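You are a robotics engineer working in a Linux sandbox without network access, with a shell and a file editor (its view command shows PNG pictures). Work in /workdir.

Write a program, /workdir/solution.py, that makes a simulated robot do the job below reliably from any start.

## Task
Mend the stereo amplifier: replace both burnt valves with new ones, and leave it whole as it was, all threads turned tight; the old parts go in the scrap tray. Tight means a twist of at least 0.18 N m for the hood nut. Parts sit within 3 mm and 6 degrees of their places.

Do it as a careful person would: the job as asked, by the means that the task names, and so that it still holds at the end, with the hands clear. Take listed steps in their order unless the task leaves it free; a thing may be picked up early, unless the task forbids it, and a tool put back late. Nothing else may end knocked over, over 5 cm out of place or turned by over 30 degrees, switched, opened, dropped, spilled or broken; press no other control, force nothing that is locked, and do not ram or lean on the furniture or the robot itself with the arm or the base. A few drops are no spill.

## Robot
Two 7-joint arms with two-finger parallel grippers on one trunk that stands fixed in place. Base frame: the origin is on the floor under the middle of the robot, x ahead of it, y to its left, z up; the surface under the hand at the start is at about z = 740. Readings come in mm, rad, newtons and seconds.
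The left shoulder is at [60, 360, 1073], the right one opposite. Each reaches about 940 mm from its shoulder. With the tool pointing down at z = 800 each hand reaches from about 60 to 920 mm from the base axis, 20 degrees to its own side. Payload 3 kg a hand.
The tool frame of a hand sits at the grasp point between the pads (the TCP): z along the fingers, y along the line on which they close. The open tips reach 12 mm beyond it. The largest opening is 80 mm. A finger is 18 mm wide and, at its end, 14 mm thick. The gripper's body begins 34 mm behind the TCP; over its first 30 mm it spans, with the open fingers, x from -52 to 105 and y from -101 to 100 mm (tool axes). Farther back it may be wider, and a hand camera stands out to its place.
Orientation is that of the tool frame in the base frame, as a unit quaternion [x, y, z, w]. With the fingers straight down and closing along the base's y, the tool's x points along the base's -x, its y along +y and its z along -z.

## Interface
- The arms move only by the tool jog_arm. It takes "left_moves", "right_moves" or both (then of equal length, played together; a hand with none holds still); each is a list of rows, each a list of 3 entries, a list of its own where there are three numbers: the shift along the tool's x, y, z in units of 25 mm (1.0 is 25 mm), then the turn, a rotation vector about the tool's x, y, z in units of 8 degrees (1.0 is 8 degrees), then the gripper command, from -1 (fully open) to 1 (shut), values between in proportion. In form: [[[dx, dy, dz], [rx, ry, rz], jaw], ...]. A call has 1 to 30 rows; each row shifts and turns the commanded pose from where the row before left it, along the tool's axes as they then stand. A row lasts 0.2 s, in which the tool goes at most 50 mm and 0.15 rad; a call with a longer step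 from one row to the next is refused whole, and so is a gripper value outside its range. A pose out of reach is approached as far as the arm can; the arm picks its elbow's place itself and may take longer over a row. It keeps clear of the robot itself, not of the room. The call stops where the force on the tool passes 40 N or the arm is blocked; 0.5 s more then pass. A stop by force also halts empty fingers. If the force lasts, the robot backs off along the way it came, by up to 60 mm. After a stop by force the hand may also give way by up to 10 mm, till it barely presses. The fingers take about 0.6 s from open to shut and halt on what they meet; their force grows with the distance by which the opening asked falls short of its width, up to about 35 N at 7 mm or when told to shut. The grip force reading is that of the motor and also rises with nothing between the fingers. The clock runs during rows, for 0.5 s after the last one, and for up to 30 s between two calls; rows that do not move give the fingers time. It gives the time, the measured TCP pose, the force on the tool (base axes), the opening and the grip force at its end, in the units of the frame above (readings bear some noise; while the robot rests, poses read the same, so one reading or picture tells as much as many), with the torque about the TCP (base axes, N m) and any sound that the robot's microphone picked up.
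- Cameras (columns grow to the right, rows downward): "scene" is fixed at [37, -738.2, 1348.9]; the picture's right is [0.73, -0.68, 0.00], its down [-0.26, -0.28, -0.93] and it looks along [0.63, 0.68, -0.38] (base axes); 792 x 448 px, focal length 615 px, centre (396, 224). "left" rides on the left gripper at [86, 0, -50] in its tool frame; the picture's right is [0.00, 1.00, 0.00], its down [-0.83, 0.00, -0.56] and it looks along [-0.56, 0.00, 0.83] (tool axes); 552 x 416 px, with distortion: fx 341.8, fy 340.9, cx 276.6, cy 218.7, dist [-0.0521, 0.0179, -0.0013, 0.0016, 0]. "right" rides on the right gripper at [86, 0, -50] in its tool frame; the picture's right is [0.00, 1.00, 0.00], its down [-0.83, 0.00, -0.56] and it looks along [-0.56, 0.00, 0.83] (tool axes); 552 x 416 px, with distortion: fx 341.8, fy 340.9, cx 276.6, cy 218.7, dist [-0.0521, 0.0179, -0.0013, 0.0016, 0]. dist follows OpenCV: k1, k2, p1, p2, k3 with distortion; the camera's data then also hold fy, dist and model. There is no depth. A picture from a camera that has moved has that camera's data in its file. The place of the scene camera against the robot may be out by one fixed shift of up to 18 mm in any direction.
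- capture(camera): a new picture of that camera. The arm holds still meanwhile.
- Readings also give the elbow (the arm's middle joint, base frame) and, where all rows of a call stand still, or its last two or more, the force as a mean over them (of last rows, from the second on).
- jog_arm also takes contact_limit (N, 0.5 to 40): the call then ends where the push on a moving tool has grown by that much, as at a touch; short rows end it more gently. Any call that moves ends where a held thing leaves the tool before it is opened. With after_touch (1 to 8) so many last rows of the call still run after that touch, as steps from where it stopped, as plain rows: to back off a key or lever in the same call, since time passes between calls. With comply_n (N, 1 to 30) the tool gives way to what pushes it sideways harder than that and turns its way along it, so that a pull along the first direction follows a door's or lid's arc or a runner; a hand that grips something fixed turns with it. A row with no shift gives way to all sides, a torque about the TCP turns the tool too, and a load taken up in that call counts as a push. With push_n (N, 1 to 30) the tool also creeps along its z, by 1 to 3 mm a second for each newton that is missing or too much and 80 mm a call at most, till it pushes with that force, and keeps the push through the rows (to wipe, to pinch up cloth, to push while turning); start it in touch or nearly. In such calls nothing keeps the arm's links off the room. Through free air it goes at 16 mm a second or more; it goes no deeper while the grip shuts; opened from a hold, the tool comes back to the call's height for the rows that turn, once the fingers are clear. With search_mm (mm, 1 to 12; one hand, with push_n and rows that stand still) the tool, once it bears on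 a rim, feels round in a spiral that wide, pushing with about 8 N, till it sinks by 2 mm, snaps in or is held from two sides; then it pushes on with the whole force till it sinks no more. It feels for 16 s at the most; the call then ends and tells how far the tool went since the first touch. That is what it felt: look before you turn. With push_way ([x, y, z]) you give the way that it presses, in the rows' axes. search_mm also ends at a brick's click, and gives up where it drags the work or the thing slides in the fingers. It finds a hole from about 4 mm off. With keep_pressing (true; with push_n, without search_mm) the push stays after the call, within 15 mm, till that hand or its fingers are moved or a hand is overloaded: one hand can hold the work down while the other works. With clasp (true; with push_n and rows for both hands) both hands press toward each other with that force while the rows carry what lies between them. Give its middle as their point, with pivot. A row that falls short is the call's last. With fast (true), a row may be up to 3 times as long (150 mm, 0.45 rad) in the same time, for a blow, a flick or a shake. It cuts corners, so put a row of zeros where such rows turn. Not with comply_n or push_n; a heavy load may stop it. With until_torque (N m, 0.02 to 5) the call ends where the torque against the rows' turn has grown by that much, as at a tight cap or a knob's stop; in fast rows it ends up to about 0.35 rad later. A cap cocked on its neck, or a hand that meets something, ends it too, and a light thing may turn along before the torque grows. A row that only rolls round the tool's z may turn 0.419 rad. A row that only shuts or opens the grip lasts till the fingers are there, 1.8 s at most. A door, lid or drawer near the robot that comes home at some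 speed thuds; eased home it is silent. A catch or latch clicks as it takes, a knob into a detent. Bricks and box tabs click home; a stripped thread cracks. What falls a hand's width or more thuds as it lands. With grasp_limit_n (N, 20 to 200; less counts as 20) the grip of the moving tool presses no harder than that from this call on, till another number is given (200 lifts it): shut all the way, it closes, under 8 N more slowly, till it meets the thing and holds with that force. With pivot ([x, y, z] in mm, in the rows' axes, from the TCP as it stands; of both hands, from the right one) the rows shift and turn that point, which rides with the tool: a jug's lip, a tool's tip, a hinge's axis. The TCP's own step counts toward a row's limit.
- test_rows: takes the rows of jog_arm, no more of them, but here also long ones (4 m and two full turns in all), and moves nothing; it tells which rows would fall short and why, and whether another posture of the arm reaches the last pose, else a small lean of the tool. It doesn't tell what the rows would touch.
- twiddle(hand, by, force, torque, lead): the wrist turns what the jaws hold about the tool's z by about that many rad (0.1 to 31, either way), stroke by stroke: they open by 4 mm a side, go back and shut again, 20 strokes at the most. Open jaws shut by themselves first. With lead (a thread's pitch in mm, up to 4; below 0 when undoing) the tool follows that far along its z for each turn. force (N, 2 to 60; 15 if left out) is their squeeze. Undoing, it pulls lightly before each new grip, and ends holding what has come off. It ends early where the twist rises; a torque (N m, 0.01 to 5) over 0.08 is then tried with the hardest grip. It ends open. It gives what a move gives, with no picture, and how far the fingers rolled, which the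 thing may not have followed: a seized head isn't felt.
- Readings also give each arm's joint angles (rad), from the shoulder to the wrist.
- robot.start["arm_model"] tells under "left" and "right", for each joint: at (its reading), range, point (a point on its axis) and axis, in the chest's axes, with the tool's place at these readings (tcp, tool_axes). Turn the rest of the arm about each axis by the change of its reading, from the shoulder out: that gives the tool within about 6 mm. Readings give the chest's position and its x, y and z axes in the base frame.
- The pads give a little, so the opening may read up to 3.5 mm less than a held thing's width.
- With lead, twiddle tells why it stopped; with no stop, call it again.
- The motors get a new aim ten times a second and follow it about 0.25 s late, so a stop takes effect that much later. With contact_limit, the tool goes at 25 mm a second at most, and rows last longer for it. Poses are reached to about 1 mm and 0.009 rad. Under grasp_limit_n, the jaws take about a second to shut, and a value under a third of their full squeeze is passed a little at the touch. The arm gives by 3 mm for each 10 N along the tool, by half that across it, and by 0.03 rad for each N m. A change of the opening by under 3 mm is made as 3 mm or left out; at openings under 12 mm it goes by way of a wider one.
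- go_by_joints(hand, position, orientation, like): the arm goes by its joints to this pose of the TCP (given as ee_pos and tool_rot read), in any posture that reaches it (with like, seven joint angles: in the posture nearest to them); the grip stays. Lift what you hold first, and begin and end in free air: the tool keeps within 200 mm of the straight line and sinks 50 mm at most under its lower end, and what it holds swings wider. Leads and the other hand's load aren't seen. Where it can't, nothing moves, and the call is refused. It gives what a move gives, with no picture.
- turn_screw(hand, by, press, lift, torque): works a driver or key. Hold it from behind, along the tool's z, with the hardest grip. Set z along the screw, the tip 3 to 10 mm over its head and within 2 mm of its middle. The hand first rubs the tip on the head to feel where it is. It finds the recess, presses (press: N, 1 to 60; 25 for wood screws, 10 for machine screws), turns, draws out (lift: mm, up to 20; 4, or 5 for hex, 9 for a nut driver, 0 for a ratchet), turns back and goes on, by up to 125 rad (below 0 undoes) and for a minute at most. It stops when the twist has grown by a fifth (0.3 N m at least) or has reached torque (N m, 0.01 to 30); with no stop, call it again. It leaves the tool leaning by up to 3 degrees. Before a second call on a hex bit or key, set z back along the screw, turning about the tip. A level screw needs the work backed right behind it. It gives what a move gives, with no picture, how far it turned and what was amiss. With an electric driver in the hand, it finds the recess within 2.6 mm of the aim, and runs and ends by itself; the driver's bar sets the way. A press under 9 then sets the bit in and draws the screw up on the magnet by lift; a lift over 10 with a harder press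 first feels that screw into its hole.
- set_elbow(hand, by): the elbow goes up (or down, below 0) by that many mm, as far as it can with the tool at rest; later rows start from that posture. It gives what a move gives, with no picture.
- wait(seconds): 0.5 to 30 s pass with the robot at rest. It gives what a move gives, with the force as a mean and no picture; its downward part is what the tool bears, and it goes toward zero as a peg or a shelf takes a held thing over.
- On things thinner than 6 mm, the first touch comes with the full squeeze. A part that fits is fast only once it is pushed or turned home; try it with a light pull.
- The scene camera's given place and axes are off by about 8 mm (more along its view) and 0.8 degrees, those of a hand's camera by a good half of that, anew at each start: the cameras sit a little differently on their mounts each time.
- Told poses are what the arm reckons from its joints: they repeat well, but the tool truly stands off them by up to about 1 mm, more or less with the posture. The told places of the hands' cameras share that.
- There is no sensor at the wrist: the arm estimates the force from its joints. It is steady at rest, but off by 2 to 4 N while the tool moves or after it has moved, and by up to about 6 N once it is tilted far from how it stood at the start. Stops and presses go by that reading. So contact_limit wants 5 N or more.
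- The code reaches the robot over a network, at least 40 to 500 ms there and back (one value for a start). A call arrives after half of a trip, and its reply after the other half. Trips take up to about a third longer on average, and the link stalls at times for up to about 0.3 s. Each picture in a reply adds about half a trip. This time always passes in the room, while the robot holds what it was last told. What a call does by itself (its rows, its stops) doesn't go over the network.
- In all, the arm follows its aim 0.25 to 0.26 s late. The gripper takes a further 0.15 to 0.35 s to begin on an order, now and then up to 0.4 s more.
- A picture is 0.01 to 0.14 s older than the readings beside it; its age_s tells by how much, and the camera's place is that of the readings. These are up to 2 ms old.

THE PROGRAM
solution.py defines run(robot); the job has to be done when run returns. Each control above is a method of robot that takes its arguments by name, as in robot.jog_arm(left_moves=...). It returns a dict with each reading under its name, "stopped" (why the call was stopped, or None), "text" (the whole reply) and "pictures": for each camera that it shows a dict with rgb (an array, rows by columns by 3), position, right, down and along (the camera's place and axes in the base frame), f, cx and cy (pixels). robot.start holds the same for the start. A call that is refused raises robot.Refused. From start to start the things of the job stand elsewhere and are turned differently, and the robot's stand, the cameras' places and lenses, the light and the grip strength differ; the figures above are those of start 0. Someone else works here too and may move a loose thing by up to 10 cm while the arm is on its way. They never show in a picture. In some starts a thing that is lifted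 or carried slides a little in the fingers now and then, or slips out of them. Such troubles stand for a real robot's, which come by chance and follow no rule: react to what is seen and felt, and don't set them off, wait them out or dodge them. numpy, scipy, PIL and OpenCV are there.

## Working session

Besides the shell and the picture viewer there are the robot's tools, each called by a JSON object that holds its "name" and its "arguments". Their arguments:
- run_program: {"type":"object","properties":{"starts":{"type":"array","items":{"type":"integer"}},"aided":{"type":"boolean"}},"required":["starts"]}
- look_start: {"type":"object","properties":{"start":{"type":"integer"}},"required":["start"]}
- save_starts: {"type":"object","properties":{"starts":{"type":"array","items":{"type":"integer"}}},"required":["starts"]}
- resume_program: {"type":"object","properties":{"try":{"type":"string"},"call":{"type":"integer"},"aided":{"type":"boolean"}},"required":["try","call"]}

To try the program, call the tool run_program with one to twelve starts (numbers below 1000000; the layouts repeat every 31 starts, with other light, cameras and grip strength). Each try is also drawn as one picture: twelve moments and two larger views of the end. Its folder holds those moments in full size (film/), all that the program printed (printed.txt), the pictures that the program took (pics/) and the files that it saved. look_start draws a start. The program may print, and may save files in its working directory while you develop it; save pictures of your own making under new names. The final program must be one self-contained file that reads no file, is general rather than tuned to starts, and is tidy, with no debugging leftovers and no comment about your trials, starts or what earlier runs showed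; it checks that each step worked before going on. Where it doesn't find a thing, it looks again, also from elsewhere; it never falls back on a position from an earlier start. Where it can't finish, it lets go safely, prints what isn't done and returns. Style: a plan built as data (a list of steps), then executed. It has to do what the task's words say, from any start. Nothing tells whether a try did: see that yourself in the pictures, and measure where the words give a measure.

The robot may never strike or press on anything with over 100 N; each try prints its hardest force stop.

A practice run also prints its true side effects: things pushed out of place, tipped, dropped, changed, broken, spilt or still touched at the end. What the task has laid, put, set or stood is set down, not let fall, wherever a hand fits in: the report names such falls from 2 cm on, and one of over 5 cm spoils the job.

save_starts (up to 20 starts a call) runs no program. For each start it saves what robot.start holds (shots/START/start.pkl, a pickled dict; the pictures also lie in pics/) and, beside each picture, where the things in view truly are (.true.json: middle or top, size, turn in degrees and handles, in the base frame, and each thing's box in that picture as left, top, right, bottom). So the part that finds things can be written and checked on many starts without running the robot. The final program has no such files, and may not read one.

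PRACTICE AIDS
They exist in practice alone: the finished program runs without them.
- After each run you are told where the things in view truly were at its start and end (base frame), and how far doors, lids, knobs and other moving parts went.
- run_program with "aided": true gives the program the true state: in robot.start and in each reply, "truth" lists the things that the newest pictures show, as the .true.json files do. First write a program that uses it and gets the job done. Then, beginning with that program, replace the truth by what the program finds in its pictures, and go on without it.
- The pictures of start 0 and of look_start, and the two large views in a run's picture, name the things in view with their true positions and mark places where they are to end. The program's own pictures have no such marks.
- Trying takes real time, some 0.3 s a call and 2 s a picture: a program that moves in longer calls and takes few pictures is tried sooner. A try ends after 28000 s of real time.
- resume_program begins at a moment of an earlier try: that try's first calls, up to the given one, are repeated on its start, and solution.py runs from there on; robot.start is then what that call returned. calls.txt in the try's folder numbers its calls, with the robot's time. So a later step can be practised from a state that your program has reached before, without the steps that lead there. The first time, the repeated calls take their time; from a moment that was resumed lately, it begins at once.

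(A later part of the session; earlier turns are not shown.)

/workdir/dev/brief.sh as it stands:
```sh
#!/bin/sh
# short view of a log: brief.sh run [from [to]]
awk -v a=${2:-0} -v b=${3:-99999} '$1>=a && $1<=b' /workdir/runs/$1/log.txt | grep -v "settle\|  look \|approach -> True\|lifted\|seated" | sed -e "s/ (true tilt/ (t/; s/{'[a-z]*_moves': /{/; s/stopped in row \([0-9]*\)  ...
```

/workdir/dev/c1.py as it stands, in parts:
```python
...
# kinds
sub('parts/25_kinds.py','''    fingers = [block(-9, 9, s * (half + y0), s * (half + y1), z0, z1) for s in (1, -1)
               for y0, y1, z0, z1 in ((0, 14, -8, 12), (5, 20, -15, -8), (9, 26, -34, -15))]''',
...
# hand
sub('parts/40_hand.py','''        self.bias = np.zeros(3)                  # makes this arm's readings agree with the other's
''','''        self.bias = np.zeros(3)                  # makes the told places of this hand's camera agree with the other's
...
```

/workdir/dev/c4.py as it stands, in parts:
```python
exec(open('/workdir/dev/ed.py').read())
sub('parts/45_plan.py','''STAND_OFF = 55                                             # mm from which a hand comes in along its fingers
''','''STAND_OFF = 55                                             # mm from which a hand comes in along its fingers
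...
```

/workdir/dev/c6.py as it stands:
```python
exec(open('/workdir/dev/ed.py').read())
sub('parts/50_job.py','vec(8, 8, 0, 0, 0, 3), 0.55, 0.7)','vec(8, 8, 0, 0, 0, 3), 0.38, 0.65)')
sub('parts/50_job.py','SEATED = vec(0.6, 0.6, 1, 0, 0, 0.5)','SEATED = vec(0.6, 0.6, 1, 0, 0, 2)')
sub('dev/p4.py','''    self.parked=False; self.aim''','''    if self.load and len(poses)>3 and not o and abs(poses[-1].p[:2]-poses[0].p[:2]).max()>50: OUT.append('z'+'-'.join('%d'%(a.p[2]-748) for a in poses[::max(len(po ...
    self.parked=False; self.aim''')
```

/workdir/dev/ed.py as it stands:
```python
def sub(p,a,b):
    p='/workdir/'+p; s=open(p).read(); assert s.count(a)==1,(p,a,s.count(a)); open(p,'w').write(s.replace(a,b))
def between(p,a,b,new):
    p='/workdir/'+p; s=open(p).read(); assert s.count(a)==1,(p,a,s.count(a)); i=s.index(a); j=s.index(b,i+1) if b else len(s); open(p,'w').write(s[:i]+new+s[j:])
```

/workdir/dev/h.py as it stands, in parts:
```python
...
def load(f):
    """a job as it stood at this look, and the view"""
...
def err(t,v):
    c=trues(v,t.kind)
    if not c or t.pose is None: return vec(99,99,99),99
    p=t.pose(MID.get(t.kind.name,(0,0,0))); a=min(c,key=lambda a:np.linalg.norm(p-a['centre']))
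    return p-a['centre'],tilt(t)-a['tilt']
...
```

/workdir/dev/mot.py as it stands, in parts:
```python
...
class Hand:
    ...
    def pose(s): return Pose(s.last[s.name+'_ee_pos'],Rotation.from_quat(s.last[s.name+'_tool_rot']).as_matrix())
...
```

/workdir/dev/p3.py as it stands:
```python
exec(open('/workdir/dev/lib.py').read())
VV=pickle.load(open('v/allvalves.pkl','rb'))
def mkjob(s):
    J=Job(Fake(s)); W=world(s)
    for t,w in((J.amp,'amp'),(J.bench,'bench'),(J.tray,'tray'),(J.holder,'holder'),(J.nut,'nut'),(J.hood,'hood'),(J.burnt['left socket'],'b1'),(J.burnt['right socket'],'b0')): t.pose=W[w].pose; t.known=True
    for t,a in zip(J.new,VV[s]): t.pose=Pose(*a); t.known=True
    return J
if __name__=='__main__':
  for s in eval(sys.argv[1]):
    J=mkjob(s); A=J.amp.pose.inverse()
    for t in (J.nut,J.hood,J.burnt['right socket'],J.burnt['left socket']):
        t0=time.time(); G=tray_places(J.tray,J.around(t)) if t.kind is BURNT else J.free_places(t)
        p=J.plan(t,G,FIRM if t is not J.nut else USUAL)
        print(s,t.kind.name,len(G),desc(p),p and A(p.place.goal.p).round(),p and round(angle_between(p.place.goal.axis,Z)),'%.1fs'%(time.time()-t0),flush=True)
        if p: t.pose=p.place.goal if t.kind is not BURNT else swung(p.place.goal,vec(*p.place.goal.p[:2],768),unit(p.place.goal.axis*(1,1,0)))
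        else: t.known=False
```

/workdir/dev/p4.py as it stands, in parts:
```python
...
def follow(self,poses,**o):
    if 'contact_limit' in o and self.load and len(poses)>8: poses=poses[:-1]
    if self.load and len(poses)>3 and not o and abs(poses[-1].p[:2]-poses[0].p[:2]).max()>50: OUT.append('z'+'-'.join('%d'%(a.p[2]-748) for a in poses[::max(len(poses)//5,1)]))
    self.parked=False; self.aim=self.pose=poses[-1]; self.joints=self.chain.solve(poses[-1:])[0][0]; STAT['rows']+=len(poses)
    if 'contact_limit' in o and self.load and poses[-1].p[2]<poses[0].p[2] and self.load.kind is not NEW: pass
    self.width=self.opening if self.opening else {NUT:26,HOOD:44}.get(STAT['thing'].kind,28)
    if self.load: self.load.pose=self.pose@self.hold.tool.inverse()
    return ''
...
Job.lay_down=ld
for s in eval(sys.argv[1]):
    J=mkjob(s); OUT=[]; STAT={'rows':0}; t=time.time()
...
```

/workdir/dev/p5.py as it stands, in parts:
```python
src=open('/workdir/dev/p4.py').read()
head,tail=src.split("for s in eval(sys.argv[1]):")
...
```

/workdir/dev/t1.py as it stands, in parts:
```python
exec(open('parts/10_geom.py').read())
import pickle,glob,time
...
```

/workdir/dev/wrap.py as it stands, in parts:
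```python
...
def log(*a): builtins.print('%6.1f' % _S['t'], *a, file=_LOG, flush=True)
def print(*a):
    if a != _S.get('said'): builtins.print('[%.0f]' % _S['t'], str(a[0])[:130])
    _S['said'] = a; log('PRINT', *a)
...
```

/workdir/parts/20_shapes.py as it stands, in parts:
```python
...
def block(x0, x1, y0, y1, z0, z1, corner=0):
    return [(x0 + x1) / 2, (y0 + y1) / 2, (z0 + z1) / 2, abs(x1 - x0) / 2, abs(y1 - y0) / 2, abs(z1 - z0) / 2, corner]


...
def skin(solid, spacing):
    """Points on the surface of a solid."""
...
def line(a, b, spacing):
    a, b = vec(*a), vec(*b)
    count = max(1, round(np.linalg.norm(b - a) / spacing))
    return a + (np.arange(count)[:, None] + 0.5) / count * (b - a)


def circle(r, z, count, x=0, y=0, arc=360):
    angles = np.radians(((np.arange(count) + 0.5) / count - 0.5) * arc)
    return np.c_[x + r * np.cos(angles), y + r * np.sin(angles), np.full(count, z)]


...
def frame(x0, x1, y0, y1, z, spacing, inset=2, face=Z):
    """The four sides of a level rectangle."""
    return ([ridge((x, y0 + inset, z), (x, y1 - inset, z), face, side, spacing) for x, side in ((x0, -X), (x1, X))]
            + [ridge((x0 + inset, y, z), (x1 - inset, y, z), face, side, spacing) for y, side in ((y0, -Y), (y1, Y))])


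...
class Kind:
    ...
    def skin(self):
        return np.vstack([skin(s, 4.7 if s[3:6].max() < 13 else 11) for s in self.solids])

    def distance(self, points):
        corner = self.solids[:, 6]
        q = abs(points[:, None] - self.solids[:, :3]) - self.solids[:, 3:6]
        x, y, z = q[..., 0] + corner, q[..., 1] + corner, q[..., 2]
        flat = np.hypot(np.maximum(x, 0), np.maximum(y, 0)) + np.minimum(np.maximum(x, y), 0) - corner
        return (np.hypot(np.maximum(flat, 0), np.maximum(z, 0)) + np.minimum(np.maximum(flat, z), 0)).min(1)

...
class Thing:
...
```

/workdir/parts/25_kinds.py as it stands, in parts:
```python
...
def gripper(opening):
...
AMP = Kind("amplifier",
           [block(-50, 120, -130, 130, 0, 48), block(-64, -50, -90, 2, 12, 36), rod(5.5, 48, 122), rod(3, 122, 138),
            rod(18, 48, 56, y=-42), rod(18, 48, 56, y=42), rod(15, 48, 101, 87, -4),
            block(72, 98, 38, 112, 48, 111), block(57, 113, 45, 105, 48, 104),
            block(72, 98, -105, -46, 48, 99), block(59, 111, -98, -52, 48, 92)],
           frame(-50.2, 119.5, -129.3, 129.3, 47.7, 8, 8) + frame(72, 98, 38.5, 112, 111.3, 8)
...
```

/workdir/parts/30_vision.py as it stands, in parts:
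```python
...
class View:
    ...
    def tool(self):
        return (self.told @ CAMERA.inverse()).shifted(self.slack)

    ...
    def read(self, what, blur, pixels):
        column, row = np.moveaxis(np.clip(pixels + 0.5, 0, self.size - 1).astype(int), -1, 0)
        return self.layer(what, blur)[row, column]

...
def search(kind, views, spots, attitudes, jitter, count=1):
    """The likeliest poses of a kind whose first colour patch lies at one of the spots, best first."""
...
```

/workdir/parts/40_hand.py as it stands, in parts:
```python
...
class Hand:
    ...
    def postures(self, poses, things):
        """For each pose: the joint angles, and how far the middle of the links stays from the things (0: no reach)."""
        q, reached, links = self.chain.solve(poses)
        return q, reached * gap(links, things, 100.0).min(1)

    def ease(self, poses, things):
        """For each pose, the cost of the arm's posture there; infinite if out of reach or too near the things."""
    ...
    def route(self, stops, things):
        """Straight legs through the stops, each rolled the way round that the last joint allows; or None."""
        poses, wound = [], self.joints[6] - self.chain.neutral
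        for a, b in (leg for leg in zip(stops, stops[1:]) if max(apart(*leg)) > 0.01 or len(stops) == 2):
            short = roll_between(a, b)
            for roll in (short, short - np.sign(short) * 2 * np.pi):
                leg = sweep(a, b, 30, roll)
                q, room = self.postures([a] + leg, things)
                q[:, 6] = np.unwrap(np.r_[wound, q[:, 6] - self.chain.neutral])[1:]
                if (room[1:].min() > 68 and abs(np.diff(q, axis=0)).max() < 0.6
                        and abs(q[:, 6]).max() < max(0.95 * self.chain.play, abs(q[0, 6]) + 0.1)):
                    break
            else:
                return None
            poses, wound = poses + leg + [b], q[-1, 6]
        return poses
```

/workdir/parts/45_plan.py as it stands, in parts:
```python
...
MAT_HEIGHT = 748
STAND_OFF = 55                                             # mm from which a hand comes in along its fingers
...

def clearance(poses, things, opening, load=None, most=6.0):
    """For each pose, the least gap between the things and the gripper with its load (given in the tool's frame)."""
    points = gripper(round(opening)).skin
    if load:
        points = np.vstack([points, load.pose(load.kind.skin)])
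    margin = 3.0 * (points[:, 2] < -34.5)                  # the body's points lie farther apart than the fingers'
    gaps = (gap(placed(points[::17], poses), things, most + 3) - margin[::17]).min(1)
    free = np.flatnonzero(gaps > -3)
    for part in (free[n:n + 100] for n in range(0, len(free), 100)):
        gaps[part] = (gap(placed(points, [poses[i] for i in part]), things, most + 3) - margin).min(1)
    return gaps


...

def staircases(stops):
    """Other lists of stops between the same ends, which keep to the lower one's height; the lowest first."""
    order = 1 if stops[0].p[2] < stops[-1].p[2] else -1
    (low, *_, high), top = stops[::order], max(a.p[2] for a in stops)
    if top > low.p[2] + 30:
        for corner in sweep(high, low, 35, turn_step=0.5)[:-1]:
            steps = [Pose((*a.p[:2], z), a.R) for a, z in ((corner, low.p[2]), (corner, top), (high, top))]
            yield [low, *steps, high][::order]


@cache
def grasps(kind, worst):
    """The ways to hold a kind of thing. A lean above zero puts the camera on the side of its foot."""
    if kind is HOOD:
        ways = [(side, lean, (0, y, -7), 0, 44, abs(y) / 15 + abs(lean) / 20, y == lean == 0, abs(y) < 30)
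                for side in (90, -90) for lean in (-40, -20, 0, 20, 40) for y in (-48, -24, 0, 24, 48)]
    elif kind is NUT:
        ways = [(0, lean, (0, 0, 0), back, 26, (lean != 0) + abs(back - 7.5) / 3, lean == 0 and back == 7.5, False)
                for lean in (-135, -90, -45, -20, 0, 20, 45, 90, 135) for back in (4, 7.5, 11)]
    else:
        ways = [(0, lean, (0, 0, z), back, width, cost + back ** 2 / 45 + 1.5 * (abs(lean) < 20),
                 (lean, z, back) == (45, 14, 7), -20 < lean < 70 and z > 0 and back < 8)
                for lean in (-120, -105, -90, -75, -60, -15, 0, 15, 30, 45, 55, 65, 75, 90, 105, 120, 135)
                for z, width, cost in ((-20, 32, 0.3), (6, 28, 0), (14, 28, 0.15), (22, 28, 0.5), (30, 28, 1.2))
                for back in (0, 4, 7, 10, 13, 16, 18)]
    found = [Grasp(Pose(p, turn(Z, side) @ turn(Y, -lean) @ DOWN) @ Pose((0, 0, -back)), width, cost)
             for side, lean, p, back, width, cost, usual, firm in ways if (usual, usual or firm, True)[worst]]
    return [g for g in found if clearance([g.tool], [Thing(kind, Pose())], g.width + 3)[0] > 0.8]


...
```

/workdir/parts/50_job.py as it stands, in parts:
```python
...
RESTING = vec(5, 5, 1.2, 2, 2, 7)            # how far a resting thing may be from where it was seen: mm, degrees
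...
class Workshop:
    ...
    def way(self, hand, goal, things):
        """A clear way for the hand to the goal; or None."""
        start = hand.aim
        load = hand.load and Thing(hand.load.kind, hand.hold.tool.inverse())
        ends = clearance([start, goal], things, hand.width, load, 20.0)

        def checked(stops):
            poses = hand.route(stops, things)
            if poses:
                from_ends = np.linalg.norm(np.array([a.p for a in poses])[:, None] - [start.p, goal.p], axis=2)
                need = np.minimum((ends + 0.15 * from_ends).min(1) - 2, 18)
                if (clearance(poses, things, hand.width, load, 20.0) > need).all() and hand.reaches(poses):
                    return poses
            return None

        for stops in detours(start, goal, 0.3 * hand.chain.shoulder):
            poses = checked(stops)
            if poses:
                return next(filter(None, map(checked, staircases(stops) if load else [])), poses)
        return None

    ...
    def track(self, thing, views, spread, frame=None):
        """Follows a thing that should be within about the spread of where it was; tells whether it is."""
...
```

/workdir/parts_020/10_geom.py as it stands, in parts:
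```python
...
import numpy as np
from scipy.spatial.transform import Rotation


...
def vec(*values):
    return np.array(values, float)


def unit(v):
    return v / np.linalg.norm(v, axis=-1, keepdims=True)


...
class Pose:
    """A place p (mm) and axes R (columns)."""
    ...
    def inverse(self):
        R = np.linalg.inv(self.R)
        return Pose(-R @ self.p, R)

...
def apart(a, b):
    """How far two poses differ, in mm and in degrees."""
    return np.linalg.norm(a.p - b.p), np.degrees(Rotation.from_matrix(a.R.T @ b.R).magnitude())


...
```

```bash
cd /workdir; python - <<'E'
import cv2,numpy as np
ims=[cv2.resize(cv2.imread(f'runs/021_start21/a{n:03d}.jpg'),None,fx=.75,fy=.75,interpolation=cv2.INTER_AREA) for n in (25,26,27,36)]
cv2.imwrite('v/a.png',np.vstack([np.hstack(ims[:2]),np.hstack(ims[2:])]))
E
```

```text
(no output)
```

View /workdir/v/a.png

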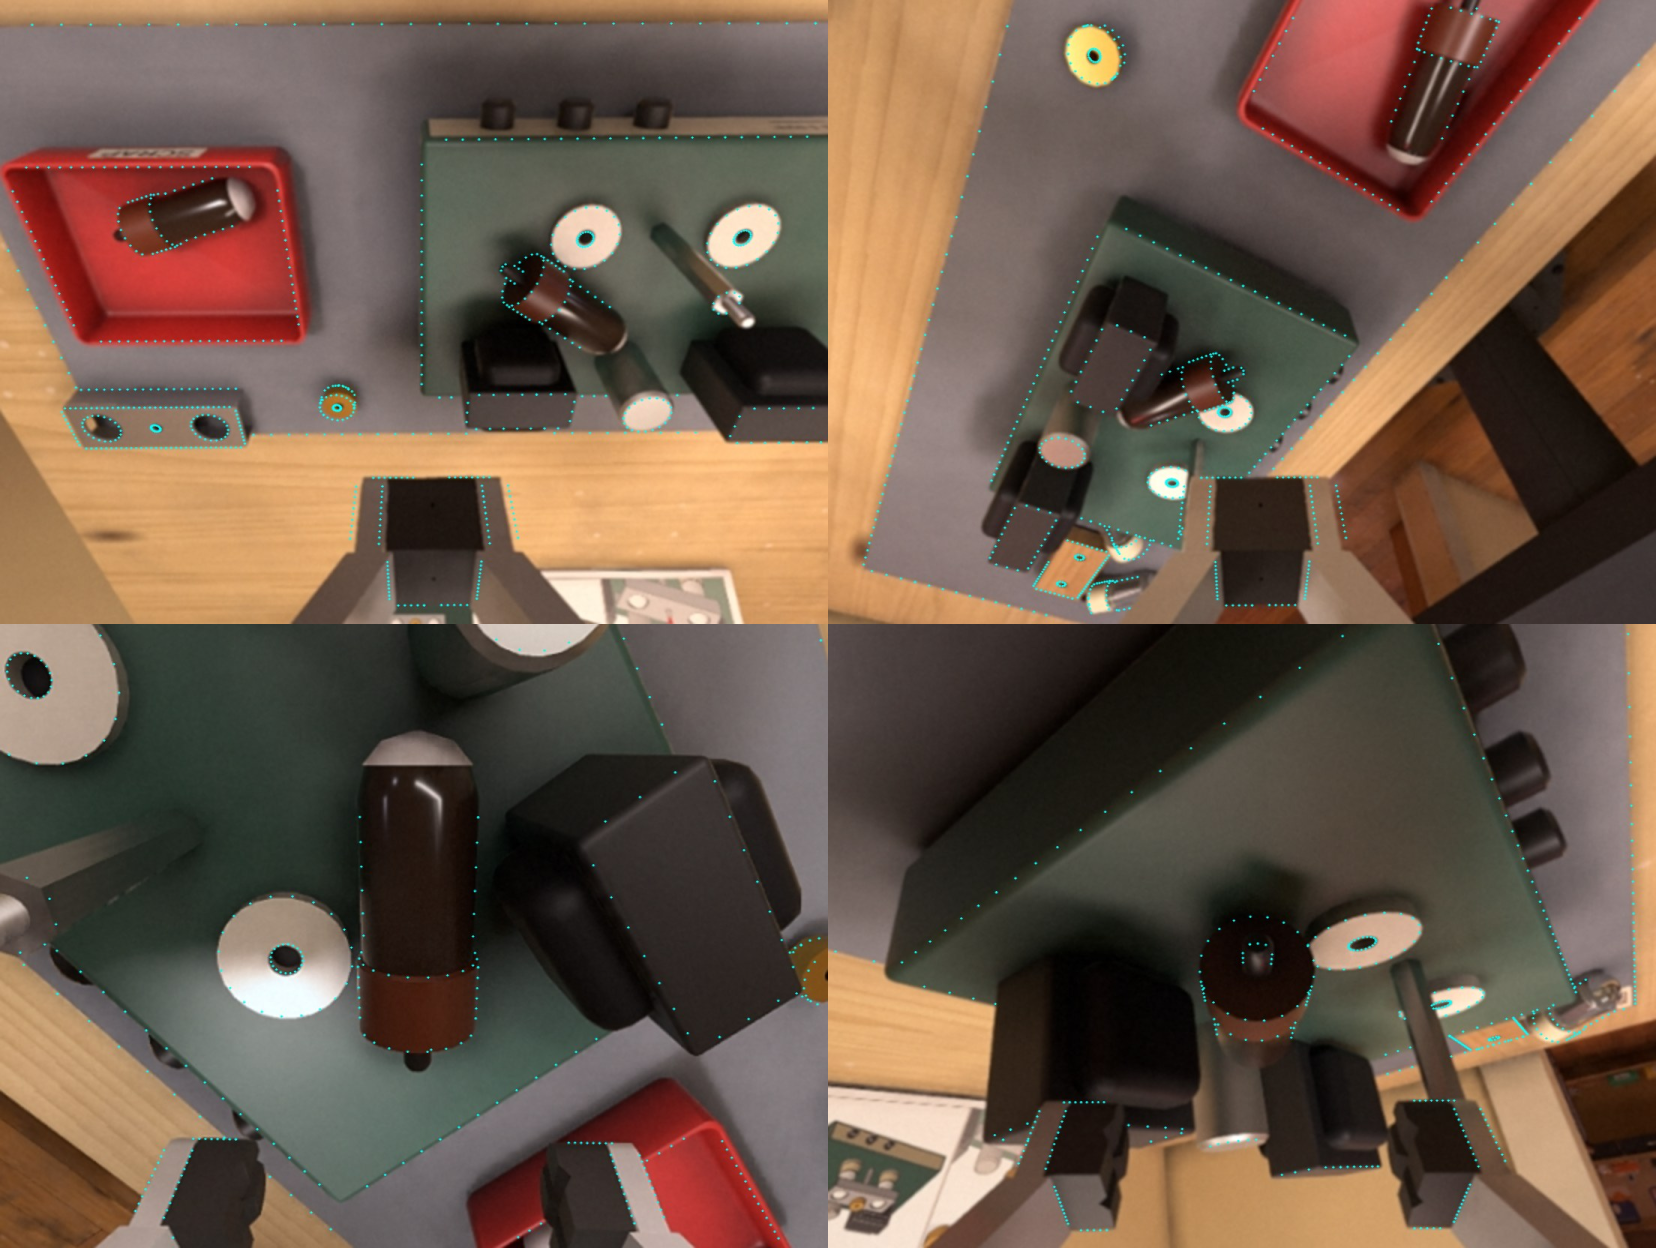

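```bash
cd /workdir; grep -h "left the tool\|slipped" runs/0{16,17,18,19,20,21}*/log.txt | grep -v CHAOS | grep -v PRINT | cut -c1-260; echo; for r in 020_start0 020_start20 021_start15; do echo == $r; grep -n -B9 -m1 "^[^C]*|[^C]*left the tool" runs/$r/log.txt | grep -v settle | cut -c1-200; done; W=200 dev/brief.sh 021_start9 520 700 | grep "approach\|TOUCH\|seen burnt"
```

```text
 706.9    #286 jog_arm {'left_moves': 19} [704.1 325.9 918.4] F [-1.1  0.5  1.4] w 0.0 q [ 0.3  0.5 -0.3  1.8  0.1  0.8 -0.8] | stopped in row 9 (left hand): the held thing left the tool; the commanded pose is now the measured one | thud 
1153.9    #566 jog_arm {'left_moves': 19} [880.5 318.8 995.1] F [ 0.2  1.2 -1.1] w 19.2 q [-2.5 -1.   2.3  1.2  0.5  0.9 -1.9] | stopped in row 14 (left hand): the held thing left the tool; the commanded pose is now the measured one | thud 
 825.1    #347 jog_arm {'left_moves': 5} [781.4 296.2 803.4] F [-0.1  1.4 -0.5] w 0.0 q [ 0.2  1.1  0.1  1.1 -0.9  1.4 -0.9] | stopped in row 5 (left hand): the held thing left the tool; the commanded pose is now the measured one |  

== 020_start0
311- 696.4   look 42 left #280 [688.4 423.  819.4] axis [   0    0 -100] w 47.9 q [ 0.1  0.6 -0.2  1.9  0.2  0.7 -0.9]
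315- 696.4    seen nut [687.2 422.1 757.8] tilt 0.0 dir 128 ERR [-1.8 -0.9  1.8] (true tilt 0 yaw 27.0) moved 0.3 mm 0.0 deg
316- 701.0    #282 jog_arm {'left_moves': 10, 'contact_limit': 8} [687.6 421.6 765.4] F [-0.9 -0.7  2.4] w 47.9 q [ 0.1  0.7 -0.2  1.9  0.3  0.6 -0.9] | None |  
317- 701.0   approach -> True
318- 704.5   lifted, width 24.3
319- 704.5  hover left [752.5  51.9 888.3] cost 0.0
320: 706.9    #286 jog_arm {'left_moves': 19} [704.1 325.9 918.4] F [-1.1  0.5  1.4] w 0.0 q [ 0.3  0.5 -0.3  1.8  0.1  0.8 -0.8] | stopped in row 9 (left hand): the held thing left the tool; the comm
== 020_start20
546-1105.2    sight 0.40 amplifier [784.4  -3.5 815.7] tilt 0.0 yaw 6.5 ERR [ 2.4 -5.5 -1.3] (true tilt 0 yaw -90.0)
547-1118.4   look 101 left #544 [ 738.1  349.8 1009.6] axis [-26   0 -97] w 43.5 q [-0.4  0.7  0.6  1.2 -0.4  1.6  0.2]
548-1123.6   look 102 left #548 [ 736.6  348.1 1009.7] axis [  4  26 -97] w 43.5 q [-0.6  0.6  0.9  1.6 -0.8  1.2 -1.3]
549-1123.6    sight 0.00 amplifier none
550-1134.1   look 103 right #554 [ 740.6 -350.5 1009.5] axis [-26   0 -97] w 43.5 q [-2.5 -0.9  2.1  1.2  0.7  1.7 -0.3]
551-1139.2   look 104 right #558 [ 739.2 -348.7 1009.2] axis [  5 -25 -97] w 43.5 q [-2.3 -0.7  2.1  1.6  0.4  1.1 -1.9]
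552-1139.2    sight 0.00 amplifier none
553-1150.3   look 105 left #564 [826.6 349.6 977.8] axis [ 26  -1 -97] w 43.5 q [-2.5 -0.9  2.3  1.4  0.8  0.9 -0.4]
554:1153.9    #566 jog_arm {'left_moves': 19} [880.5 318.8 995.1] F [ 0.2  1.2 -1.1] w 19.2 q [-2.5 -1.   2.3  1.2  0.5  0.9 -1.9] | stopped in row 14 (left hand): the held thing left the tool; the co
== 021_start15
385- 811.2    seen new valve [781.4 320.9 764.1] tilt 92.0 dir -90 ERR [ 0.4 -0.1  1.1] (true tilt 92 yaw -10.0) moved 1.0 mm 0.5 deg
386- 811.2  approach left new valve [781.4 320.9 764.1] tilt 92.0 dir -90 ERR [ 0.4 -0.1  1.1] (true tilt 92 yaw -10.0) lean 45 cost 1.4 [-2.8  0.  24.8]
387- 817.5   look 50 left #343 [781.2 255.8 803.6] axis [ -1  73 -68] w 49.9 q [ 0.2  1.2  0.2  1.  -0.9  1.4 -0.9]
391- 817.5    seen new valve [781.9 319.8 764.7] tilt 92.0 dir -88 ERR [ 0.9 -1.2  1.7] (true tilt 92 yaw -10.0) moved 1.3 mm 1.6 deg
392- 822.1    #345 jog_arm {'left_moves': 10, 'contact_limit': 8} [781.5 296.7 766.6] F [ 1.4  1.1 -1.4] w 49.9 q [ 0.2  1.2  0.1  1.  -0.9  1.4 -0.9] | None |  
393- 822.1   approach -> True
394: 825.1    #347 jog_arm {'left_moves': 5} [781.4 296.2 803.4] F [-0.1  1.4 -0.5] w 0.0 q [ 0.2  1.1  0.1  1.1 -0.9  1.4 -0.9] | stopped in row 5 (left hand): the held thing left the tool; the comma
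 526.4 seen burnt valve [707.1 41.6 837.2] tilt 0.0 dir 50 ERR [ 3.1 -2.4 3.2] (t 0 yaw -90.0) moved 1.2 mm 0.0 deg
 548.3 seen burnt valve [ 728.7 -270.8 770.4] tilt 92.0 dir 90 ERR [-0.3 -1.8 2.4] (t 92 yaw 3.0) moved 0.5 mm 0.2 deg
 560.6 seen burnt valve [743. 0. 816.3] tilt 92.0 dir -47 ERR [-0. -2. 2.3] (t 92 yaw -140.0) 
 560.6 approach right burnt valve [743. 0. 816.3] tilt 92.0 dir -47 ERR [-0. -2. 2.3] (t 92 yaw -140.0) lean 90 cost 7.6 [-10. 0. 14.]
 578.9 seen burnt valve [745.1 -1.1 814.2] tilt 92.0 dir -48 ERR [ 2.1 -3.1 0.2] (t 92 yaw -140.0) moved 3.2 mm 1.9 deg
 578.9 approach -> False
 578.9 approach left burnt valve [745.1 -1.1 814.2] tilt 92.0 dir -48 ERR [ 2.1 -3.1 0.2] (t 92 yaw -140.0) lean 90 cost 12.6 [-16. 0. 14.]
 604.1 seen burnt valve [742.8 0. 813.9] tilt 92.0 dir -48 ERR [-0.2 -2. -0.1] (t 92 yaw -140.0) moved 2.6 mm 0.3 deg
 609.6 #224 jog_arm {10, 'contact_limit': 8} [744.6 -16. 829.5] F [-1.7 0.3 -0.3] w 36.8 | @10 TOUCH
 633.4 seen burnt valve [ 728.3 -270.7 770.3] tilt 92.0 dir 90 ERR [-0.7 -1.7 2.3] (t 92 yaw 3.0) moved 0.4 mm 0.3 deg
 633.4 approach right burnt valve [742.8 0. 813.9] tilt 92.0 dir -48 ERR [-4.2 -6. 0.9] (t 92 yaw -151.0) lean 90 cost 8.8 [-13. 0. 14.]
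 651.5 seen burnt valve [749.5 2.7 813.8] tilt 92.0 dir -52 ERR [ 2.5 -3.3 0.8] (t 92 yaw -151.0) moved 7.3 mm 3.5 deg
 651.5 approach -> False
 664.6 seen burnt valve [ 728.6 -270.7 770.2] tilt 92.0 dir 90 ERR [-0.4 -1.7 2.2] (t 92 yaw 3.0) moved 0.4 mm 0.7 deg
 675.9 seen burnt valve [ 729. -270.7 769.8] tilt 92.0 dir 90 ERR [-0. -1.7 1.8] (t 92 yaw 3.0) moved 0.5 mm 0.1 deg
```

```bash
cd /workdir; cat > dev/u6.py <<'E'
exec(open('/workdir/dev/h.py').read())
import re
for run,ns in (('021_start21',(27,30,33,36)),('021_start9',None)):
    L=open(f'runs/{run}/log.txt').read().split('\n')
    for i,l in enumerate(L):
        if 'met something' in l:
            j=max(k for k in range(i) if '  look ' in L[k]); n=int(L[j].split()[2])
            J,v=load(f'runs/{run}/v{n:03d}.pkl')
            t=[t for t in J.burnt.values() if t.known and t.pose.p[2]>800][0]; was=t.pose
            tool0=v.tool@Pose(STAND_OFF*Z); grasp=was.inverse()@tool0
            J.track(t,[v],RESTING); tool=t.pose@grasp
            k=[x for x in L[j:i] if 'contact_limit' in x][0]; m=re.search(r'\} \[([^\]]*)\].*? w ([\d.]+)',k); p=vec(*map(float,m.group(1).split())); w=float(m.group(2))
            print(run,n,'target',tool.p,'stopped',p,'in tool',tool.R.T@(p-tool.p),'w',w,'amp err',err(J.amp,v)[0],'valve err',err(t,v)[0])
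            G=gripper(round(w)); P=J.amp.pose.inverse()(tool(G.skin))
            for s in AMP.solids:
                d=Kind('x',[s]).distance(P)
                if d.min()<9: print('    solid',s[:6],'%.1f'%d.min(),'at tool pt',G.skin[d.argmin()])
E
OMP_NUM_THREADS=1 python dev/u6.py
```

```text
021_start21 27 target [ 674.31 -117.78  820.21] stopped [ 675.  -117.7  829.1] in tool [ 2.41  1.65 -8.43] w 41.0 amp err [-0.68 -0.58  0.24] valve err [-0.96 -1.64 -0.67]
    solid [ 35.   0.  24.  85. 130.  24.] 6.5 at tool pt [ -6.5 -34.5  12. ]
    solid [  0. -42.  52.  18.  18.   4.] -1.5 at tool pt [ -6.5 -34.5  12. ]
    solid [ 85. -75.  70.  26.  23.  22.] 2.4 at tool pt [  4.5  46.5 -15. ]
021_start21 30 target [ 675.22 -116.61  826.66] stopped [ 676.2 -115.3  829.7] in tool [-2.26 -0.45 -2.57] w 37.0 amp err [-0.68 -0.58  0.24] valve err [ 0.22  0.15 -0.75]
    solid [  0. -42.  52.  18.  18.   4.] 5.2 at tool pt [ 6.5 32.5 12. ]
    solid [ 85. -75.  70.  26.  23.  22.] 3.5 at tool pt [ -9.  -38.5  -8. ]
021_start21 33 target [ 674.19 -118.22  820.38] stopped [ 675.4 -119.6  828.6] in tool [ 1.38  2.83 -7.81] w 40.9 amp err [-0.68 -0.58  0.24] valve err [-1.26 -1.8  -1.89]
    solid [ 35.   0.  24.  85. 130.  24.] 6.6 at tool pt [ -6.5 -34.5  12. ]
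    solid [  0. -42.  52.  18.  18.   4.] -1.4 at tool pt [ -6.5 -34.5  12. ]
    solid [ 85. -75.  70.  26.  23.  22.] 2.7 at tool pt [  9.   46.5 -15. ]
021_start21 36 target [ 677.45 -121.37  822.56] stopped [ 677.1 -122.5  830.5] in tool [-2.71  0.65 -7.53] w 36.9 amp err [-0.68 -0.58  0.24] valve err [ 0.21  0.26 -0.4 ]
    solid [ 35.   0.  24.  85. 130.  24.] 8.6 at tool pt [  6.5 -32.5  12. ]
    solid [  0. -42.  52.  18.  18.   4.] 7.6 at tool pt [ 6.5 18.5 12. ]
    solid [ 85.  -75.5  73.5  13.   29.5  25.5] 7.8 at tool pt [-21.   -58.47 -34.  ]
    solid [ 85. -75.  70.  26.  23.  22.] 0.7 at tool pt [ -9.   -40.25 -15.  ]
```

```bash
cd /workdir; cp -r parts parts_021; cat > /tmp/e.py <<'E'
exec(open('/workdir/dev/ed.py').read())
sub('parts/10_geom.py','from scipy.spatial.transform import Rotation\n','from scipy.ndimage import maximum_filter1d, minimum_filter\nfrom scipy.spatial.transform import Rotation\n')
sub('parts/25_kinds.py','''            block(72, 98, 38, 112, 48, 111), block(57, 113, 45, 105, 48, 104),
            block(72, 98, -105, -46, 48, 99), block(59, 111, -98, -52, 48, 92)],''','''            block(57, 113, 38, 112, 48, 111), block(59, 111, -105, -46, 48, 99)],''')
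between('parts/45_plan.py','def clearance(','    margin = 3.0','''def bulk(opening, load):
    """Points on the gripper and on its load, which is given in the tool's frame."""
    return np.vstack([gripper(round(opening)).skin] + ([load.pose(load.kind.skin)] if load else []))


def clearance(poses, things, opening, load=None, most=6.0):
    """For each pose, the least gap between the things and the gripper with its load."""
    points = bulk(opening, load)
''')
between('parts/45_plan.py','def staircases(','@cache\ndef grasps','''def lowest(spots, shapes, things):
    """For each spot and each shape (points about the spot): how low the spot may be, with the shape clear of things."""
    def cells(points):
        return tuple(np.moveaxis(np.clip(points[..., :2] / 4 + 400, 0, 799).astype(int), -1, 0))

    skyline, points = np.zeros((800, 800)), np.vstack([t.pose(t.kind.skin) for t in things])
    np.maximum.at(skyline, cells(points), points[:, 2] + 14)
    skyline = cv2.dilate(skyline, cv2.getStructuringElement(cv2.MORPH_ELLIPSE, (7, 7)))
    return np.stack([(skyline[cells(spots[..., None, :] + shape)] - shape[:, 2]).max(-1) for shape in shapes], -1)


def cheapest_path(tolls, first, last):
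    """The cells of a grid, from neighbour to neighbour, whose tolls sum to the least."""
    costs = np.full(tolls.shape, np.inf)
    costs[last] = 0
    for _ in range(2 * sum(tolls.shape)):
        costs = np.minimum(costs, minimum_filter(costs, 3) + tolls)
    path, cells = [first], np.moveaxis(np.indices(tolls.shape), 0, -1)
    while path[-1] != last:
        near = tuple(slice(max(n - 1, 0), n + 2) for n in path[-1])
        path.append(tuple(cells[near].reshape(-1, tolls.ndim)[costs[near].argmin()]))
    return path


def lowered(hand, poses, points, things):
    """Stops for the move that the poses make, on the way that keeps the tool, with its points, lowest."""
    start, goal = poses[0], poses[-1]
    turns = [a.R for a, b in zip(poses, poses[1:]) if apart(a, b)[1] > 0.01][::2] + [goal.R]
    aside = np.arange(-72, 73, 12)[:, None]
    spots = np.linspace(start.p, goal.p, 2 + int(apart(start, goal)[0] / 26))[:, None]
    spots = spots + aside * unit(np.cross(Z, goal.p - start.p) + 1e-6 * X)
    heights = np.maximum(lowest(spots, [points @ R.T for R in turns], things), min(start.p[2], goal.p[2]))

    def pose(cell, height):
        return Pose((*spots[cell[:2]][:2], height), turns[cell[2]])

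    room = hand.postures([pose(*item) for item in np.ndenumerate(heights)], things)[1].reshape(heights.shape)
    tolls = (heights - MAT_HEIGHT) ** 2 + 20 * abs(aside) + 1e5 * (room < 72)
    path = cheapest_path(tolls, (0, len(aside) // 2, 0), (len(spots) - 1, len(aside) // 2, len(turns) - 1))
    z = maximum_filter1d([heights[cell] for cell in path], 3)
    z = np.minimum(np.maximum.accumulate(np.maximum(z, start.p[2] * (np.arange(len(z)) == 0))),
                   np.maximum.accumulate(np.maximum(z[::-1], goal.p[2] * (np.arange(len(z)) == 0)))[::-1])
    return [start, *map(pose, path, z), goal]


''')
sub('parts/40_hand.py','poses, wound = poses + leg + [b], q[-1, 6]','poses, wound = poses + leg + [b] * int(apart(a, b)[0] > 45), q[-1, 6]')
sub('parts/50_job.py','def checked(stops):','def checked(stops, margin):')
sub('parts/50_job.py','.min(1) - 2, 18)','.min(1) - 2, margin)')
sub('parts/50_job.py','''            poses = checked(stops)
            if poses:
                return next(filter(None, map(checked, staircases(stops) if load else [])), poses)''','''            poses = checked(stops, 18)
            if poses:
                return load and checked(lowered(hand, [start] + poses, bulk(hand.width, load), things), 7) or poses''')
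sub('dev/p4.py',"OUT.append('z'+'-'.join('%d'%(a.p[2]-748) for a in poses[::max(len(poses)//5,1)]))","OUT.append('z[%d] max %d mean %d'%(len(poses),max(a.p[2] for a in poses)-748,np.mean([a.p[2] for a in poses])-748)); PATHS.append((s,self.load.kind.name,[self.hold.tool.inverse().p@a.R.T+a.p for a in poses],J.amp.pose.p,J.amp.pose.R))")
sub('dev/p4.py',"for s in eval(sys.argv[1]):","PATHS=[]\nfor s in eval(sys.argv[1]):")
open('/workdir/dev/p4.py','a').write("pickle.dump(PATHS,open('/workdir/v/paths%d.pkl'%s,'wb'))\n")
E
python /tmp/e.py; export OMP_NUM_THREADS=1; (python dev/p4.py '[1,9]' > /tmp/a.txt 2>&1 & python dev/p4.py '[0,18]' > /tmp/b.txt 2>&1; wait); cat /tmp/a.txt /tmp/b.txt
```

```text
1 1001 77s nut:r0/0.1 >[159, -192]0.7 z[15] max 167 mean 109 hoo:r0/1.3 >[175, -336]3.1 z[21] max 158 mean 101 bur:r45/0.6 >[24, -256]2.2 z[18] max 131 mean 106 bur:r30/1.6 >[15, -328]4.4 z[29] max 165 mean 128 new:l-105/0.4 >[-65, 368]3.1 z[13] max 50 mean 50 new:r45/1.0 z[28] max 220 mean 193 new:l45/1.8 z[11] max 141 mean 125 hoo:r0/0.9 z[20] max 166 mean 110 nut:r0/0.1 z[14] max 170 mean 123
9 979 55s nut:r0/0.1 >[143, -368]1.7 z[22] max 167 mean 91 hoo:r0/1.3 >[143, -256]4.6 z[18] max 158 mean 107 bur:r45/0.5 >[21, -316]2.7 z[22] max 128 mean 100 bur:r30/1.0 >[15, -244]4.1 z[25] max 163 mean 114 new:r45/2.0 z[20] max 131 mean 110 new:l90/0.4 >[127, 368]2.9 z[20] max 48 mean 48 new:l45/1.3 z[22] max 138 mean 97 hoo:r0/1.9 z[18] max 166 mean 120 nut:r0/0.6 z[21] max 170 mean 105
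0 1150 63s nut:l0/0.1 >[-65, 192]1.7 z[16] max 167 mean 98 hoo:l0/1.3 >[-65, 368]3.9 z[25] max 170 mean 149 bur:r45/0.5 >[25, -269]2.8 z[17] max 128 mean 99 bur:r30/0.9 >[-11, -290]5.1 z[28] max 163 mean 117 new:l-90/0.9 >[-65, -160]8.1 z[39] max 80 mean 64 new:r55/2.0 z[15] max 138 mean 114 new:l90/1.8 >[79, 368]6.1 z[11] max 49 mean 49 new:l45/2.1 z[22] max 141 mean 103 hoo:l0/0.9 z[29] max 166 mean 101 nut:l0/0.1 z[13] max 170 mean 128
18 1041 65s nut:r0/0.1 >[175, -176]0.9 z[16] max 167 mean 111 hoo:r0/1.3 >[175, -320]3.3 z[20] max 166 mean 101 bur:r45/0.8 >[24, -304]2.4 z[21] max 135 mean 101 bur:r30/1.9 >[24, -256]3.8 z[25] max 165 mean 128 new:r90/0.4 >[-65, 368]3.0 new:r45/0.7 z[34] max 190 mean 114 new:r-105/4.3 >[-65, 352]7.2 z[15] max 71 mean 57 cal left 2 new:l45/0.8 z[23] max 170 mean 157 hoo:r0/1.1 z[21] max 158 mean 110 nut:r0/0.3 z[15] max 170 mean 126
```

```bash
cd /workdir; python - <<'E'
s=open('dev/p4.py').read()
s=s.replace("PATHS=[]\n","""PATHS=[]
_low=lowered
def lowered(hand,poses,points,things):
    t=time.time(); st=_low(hand,poses,points,things); t=time.time()-t
    r=hand.route(st,things); load=Thing(hand.load.kind,hand.hold.tool.inverse())
    if not r:
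        q,room=hand.postures(st,things); OUT.append(f'NOROUTE room {room.min():.0f} at {room.argmin()}/{len(st)} dq {abs(np.diff(np.unwrap(q,axis=0),axis=0)).max(0)} wound {abs(q[:,6]-hand.chain.neutral).max()/hand.chain.play:.2f}')
    else:
        c=clearance(r,things,hand.width,load,20.)
        if c[1:-2].min()<7: OUT.append(f'CLEAR {c.round()}')
    return st
""")
open('dev/p4.py','w').write(s)
E
export OMP_NUM_THREADS=1; (python dev/p4.py '[1,3,5]' > /tmp/a.txt 2>&1 & python dev/p4.py '[0,18,20]' > /tmp/b.txt 2>&1; wait); cat /tmp/a.txt /tmp/b.txt
```

```text
1 1001 72s nut:r0/0.1 >[159, -192]0.7 z[15] max 167 mean 109 hoo:r0/1.3 >[175, -336]3.1 z[21] max 158 mean 101 bur:r45/0.6 >[24, -256]2.2 z[18] max 131 mean 106 bur:r30/1.6 >[15, -328]4.4 z[29] max 165 mean 128 new:l-105/0.4 >[-65, 368]3.1 z[13] max 50 mean 50 new:r45/1.0 NOROUTE room 100 at 0/23 dq [0.63 0.1  0.61 0.22 1.47 0.43 1.19] wound 0.68 z[28] max 220 mean 193 new:l45/1.8 z[11] max 141 mean 125 hoo:r0/0.9 z[20] max 166 mean 110 nut:r0/0.1 z[14] max 170 mean 123
3 935 44s nut:r0/0.1 >[159, -192]0.7 z[15] max 167 mean 109 hoo:r0/1.3 >[175, -336]3.1 z[22] max 158 mean 99 bur:r45/0.6 >[24, -304]2.2 z[20] max 131 mean 102 bur:r30/1.6 >[21, -244]3.8 z[24] max 165 mean 129 new:l45/2.5 z[27] max 168 mean 109 new:l75/6.2 >[-65, 368]8.8 z[9] max 62 mean 60 new:l45/1.0 z[26] max 138 mean 96 hoo:r0/0.9 z[20] max 158 mean 108 nut:r0/0.1 z[14] max 170 mean 123
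5 932 39s nut:r0/0.1 >[159, -192]0.7 z[16] max 167 mean 104 hoo:r0/1.3 >[175, -336]3.1 z[22] max 158 mean 99 bur:r45/0.6 >[24, -304]2.2 z[20] max 131 mean 102 bur:r30/1.6 >[21, -244]3.8 z[24] max 165 mean 129 new:l45/1.9 z[25] max 186 mean 133 new:l90/0.4 >[-49, 368]2.8 new:l45/1.0 z[22] max 151 mean 100 hoo:r0/0.9 z[20] max 158 mean 108 nut:r0/0.1 z[14] max 170 mean 123
0 1150 62s nut:l0/0.1 >[-65, 192]1.7 z[16] max 167 mean 98 hoo:l0/1.3 >[-65, 368]3.9 CLEAR [20. 14. 16. 20. 20. 20. 20. 20. 20. 16. 17. 17. 12. 14.  4. 16. 18. 18. 16. 14. 14. 14. 14. 14. 14. 16. 20. 20. 20.] z[25] max 170 mean 149 bur:r45/0.5 >[25, -269]2.8 z[17] max 128 mean 99 bur:r30/0.9 >[-11, -290]5.1 z[28] max 163 mean 117 new:l-90/0.9 >[-65, -160]8.1 z[39] max 80 mean 64 new:r55/2.0 z[15] max 138 mean 114 new:l90/1.8 >[79, 368]6.1 z[11] max 49 mean 49 new:l45/2.1 z[22] max 141 mean 103 hoo:l0/0.9 z[29] max 166 mean 101 nut:l0/0.1 z[13] max 170 mean 128
18 1041 60s nut:r0/0.1 >[175, -176]0.9 z[16] max 167 mean 111 hoo:r0/1.3 >[175, -320]3.3 z[20] max 166 mean 101 bur:r45/0.8 >[24, -304]2.4 z[21] max 135 mean 101 bur:r30/1.9 >[24, -256]3.8 z[25] max 165 mean 128 new:r90/0.4 >[-65, 368]3.0 new:r45/0.7 z[34] max 190 mean 114 new:r-105/4.3 >[-65, 352]7.2 z[15] max 71 mean 57 cal left 2 new:l45/0.8 NOROUTE room 0 at 13/16 dq [0.29 0.25 3.12 0.28 3.12 1.39 1.55] wound 0.49 z[23] max 170 mean 157 hoo:r0/1.1 z[21] max 158 mean 110 nut:r0/0.3 z[15] max 170 mean 126
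20 1179 82s nut:r0/0.2 >[-65, -176]1.8 z[13] max 167 mean 114 hoo:l0/1.4 >[-65, 368]4.7 CLEAR [20. 14. 16. 20. 20. 20. 20. 20. 20. 20. 16. 17. 17. 13. 14.  4. 19. 20. 20. 20. 20. 20. 20. 20. 20. 20. 17. 15. 20. 20.] z[25] max 170 mean 149 bur:r45/0.5 >[25, -269]2.8 z[15] max 128 mean 103 bur:r30/1.0 >[61, -302]5.2 z[26] max 163 mean 121 new:l-90/1.2 >[-65, 192]5.3 z[8] max 53 mean 52 new:r45/1.0 z[20] max 122 mean 102 new:l-90/6.5 >[-65, 224]9.8 z[8] max 90 mean 72 new:l45/1.4 z[24] max 141 mean 96 hoo:l0/0.9 z[26] max 166 mean 96 nut:r0/0.1 z[12] max 170 mean 133
```

```bash
cd /workdir; cat > /tmp/e.py <<'E'
exec(open('/workdir/dev/ed.py').read())
sub('parts/45_plan.py',"if apart(a, b)[1] > 0.01][::2] + [goal.R]","if apart(a, b)[1] > 0.01] + [goal.R]")
between('parts/45_plan.py',"    room = hand.postures([pose(*item)","    path = cheapest_path(",'''    strain = hand.ease([pose(*item) for item in np.ndenumerate(heights)], things).reshape(heights.shape)
    tolls = ((heights - MAT_HEIGHT) / 70) ** 2 + abs(aside) / 250 + np.minimum(strain, 20)
''')
between('parts/45_plan.py',"    z = maximum_filter1d(","    return [start, *map",'''    z = maximum_filter1d([start.p[2], *(heights[cell] for cell in path), goal.p[2]], 3)[1:-1]
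    z = np.minimum(np.maximum.accumulate(z), np.maximum.accumulate(z[::-1])[::-1])             # up once, down once
''')
sub('parts/45_plan.py',"np.arange(-72, 73, 12)","np.arange(-60, 61, 12)")
sub('dev/p4.py',"    return st\n","    OUT.append('t%.1f'%t); return st\n")
E
python /tmp/e.py; export OMP_NUM_THREADS=1; (python dev/p4.py '[1,5,26]' > /tmp/a.txt 2>&1 & python dev/p4.py '[0,18,20]' > /tmp/b.txt 2>&1; wait); cat /tmp/a.txt /tmp/b.txt
```

```text
1 983 85s nut:r0/0.1 >[159, -192]0.7 t0.1 z[15] max 176 mean 110 hoo:r0/1.3 >[175, -336]3.1 t0.0 z[20] max 158 mean 98 bur:r45/0.6 >[24, -256]2.2 t0.3 z[18] max 128 mean 88 bur:r30/1.6 >[15, -328]4.4 t0.5 z[20] max 162 mean 124 new:l-105/0.4 >[-65, 368]3.1 t0.2 z[11] max 50 mean 49 new:r45/1.0 t0.4 z[24] max 165 mean 112 new:l45/1.8 t0.1 z[10] max 141 mean 117 hoo:r0/0.9 t0.0 z[20] max 166 mean 110 nut:r0/0.1 t0.0 z[13] max 170 mean 120
5 929 43s nut:r0/0.1 >[159, -192]0.7 t0.2 z[16] max 176 mean 105 hoo:r0/1.3 >[175, -336]3.1 t0.0 z[21] max 158 mean 96 bur:r45/0.6 >[24, -304]2.2 t0.3 z[17] max 128 mean 90 bur:r30/1.6 >[21, -244]3.8 t0.4 z[20] max 152 mean 120 new:l45/1.9 t0.4 z[32] max 213 mean 123 new:l90/0.4 >[-49, 368]2.8 t0.0 new:l45/1.0 t0.5 z[22] max 138 mean 93 hoo:r0/0.9 t0.0 z[20] max 158 mean 108 nut:r0/0.1 t0.2 z[13] max 170 mean 120
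26 1045 68s nut:l0/0.1 >[79, 368]1.9 t0.4 z[21] max 176 mean 93 hoo:l0/1.3 >[95, 256]6.2 t0.0 z[18] max 166 mean 112 bur:r45/0.5 >[25, -269]2.8 t0.2 z[11] max 128 mean 100 bur:r30/0.9 >[-11, -290]5.1 t0.4 z[18] max 163 mean 120 new:l90/2.7 >[-65, 176]7.2 t0.2 z[20] max 79 mean 55 new:r55/0.8 t0.3 z[21] max 155 mean 100 new:l55/2.0 t0.2 z[14] max 132 mean 94 hoo:l0/1.7 t0.0 z[17] max 166 mean 122 nut:l0/0.1 t0.4 z[20] max 170 mean 101
0 1106 72s nut:l0/0.1 >[-65, 192]1.7 t0.2 z[14] max 167 mean 99 hoo:l0/1.3 >[-65, 368]3.9 t0.5 z[26] max 166 mean 85 bur:r45/0.5 >[25, -269]2.8 t0.2 z[11] max 128 mean 100 bur:r30/0.9 >[-11, -290]5.1 t0.4 z[18] max 163 mean 120 new:l-90/0.9 >[-65, -160]8.1 t1.0 z[23] max 80 mean 68 new:r55/2.0 t0.2 z[17] max 138 mean 99 new:l90/1.8 >[79, 368]6.1 t0.1 z[8] max 56 mean 50 new:l45/2.1 t0.3 z[16] max 141 mean 104 hoo:l0/0.9 t0.5 z[26] max 166 mean 97 nut:l0/0.1 t0.1 z[12] max 170 mean 125
18 1024 70s nut:r0/0.1 >[175, -176]0.9 t0.0 z[16] max 176 mean 111 hoo:r0/1.3 >[175, -320]3.3 t0.1 z[20] max 166 mean 102 bur:r45/0.8 >[24, -304]2.4 t0.4 z[18] max 135 mean 90 bur:r30/1.9 >[24, -256]3.8 t0.4 z[21] max 167 mean 121 new:r90/0.4 >[-65, 368]3.0 t0.1 new:r45/0.7 t0.6 z[29] max 190 mean 120 new:r-105/4.3 >[-65, 352]7.2 t0.2 z[14] max 71 mean 55 cal left 2 new:l45/0.8 NOROUTE room 0 at 14/17 dq [0.29 0.44 3.12 0.14 3.12 1.21 0.79] wound 0.18 t0.3 z[23] max 170 mean 157 hoo:r0/1.1 t0.0 z[19] max 166 mean 118 nut:r0/0.3 t0.0 z[14] max 170 mean 123
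20 1171 88s nut:r0/0.2 >[-65, -176]1.8 t0.1 z[16] max 167 mean 99 hoo:l0/1.4 >[-65, 368]4.7 t0.5 z[26] max 166 mean 84 bur:r45/0.5 >[25, -269]2.8 t0.2 z[12] max 128 mean 98 bur:r30/1.0 >[61, -302]5.2 t0.4 z[17] max 163 mean 122 new:l-90/1.2 >[-65, 192]5.3 t0.1 z[7] max 53 mean 52 new:r45/1.0 t0.2 z[19] max 126 mean 90 new:l-90/6.5 >[-65, 224]9.8 t0.1 z[8] max 90 mean 72 new:l45/1.4 t0.4 z[27] max 141 mean 84 hoo:l0/0.9 t0.4 z[26] max 166 mean 95 nut:r0/0.1 t0.1 z[11] max 170 mean 131
```

```bash
cd /workdir; python - <<'E'
import pickle,numpy as np,cv2
P=pickle.load(open('v/paths26.pkl','rb'))+pickle.load(open('v/paths20.pkl','rb'))
ims={}
col={'nut':(0,200,255),'hood':(200,200,200),'burnt valve':(0,0,255),'new valve':(0,255,0)}
def px(p): return int(420-p[1]),int(260-p[0])
def pz(p): return int(420-p[1]),int(640-p[2])
for s,k,pts,p,R in P:
    if s not in ims:
        im=ims[s]=np.full((650,840,3),40,np.uint8)
        for x0,x1,y0,y1 in((-95,205,-400,400),(-50,120,-130,130),(57,113,38,112),(59,111,-105,-46),(-35,85,-355,-205),(-9,39,210,310)): cv2.rectangle(im,px((x0,y0)),px((x1,y1)),(120,120,120))
        cv2.circle(im,px((0,0)),5,(255,255,255)); cv2.line(im,px((-152,-420)),px((-152,420)),(0,120,200)); cv2.putText(im,str(s),(10,30),0,1,(255,255,255))
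        cv2.rectangle(im,pz((0,-130,0)),pz((0,130,48)),(120,120,120)); cv2.line(im,pz((0,0,48)),pz((0,0,138)),(255,255,255))
    q=(np.array(pts)-p)@R
    for f in(px,pz): cv2.polylines(ims[s],[np.array([f(a) for a in q])],False,col[k],1,cv2.LINE_AA)
L=list(ims.values()); im=np.vstack([np.hstack(L[:3]),np.hstack(L[3:6])]); cv2.imwrite('v/a.png',cv2.resize(im,None,fx=.7,fy=.7,interpolation=cv2.INTER_AREA))
E
```

```text
(no output)
```

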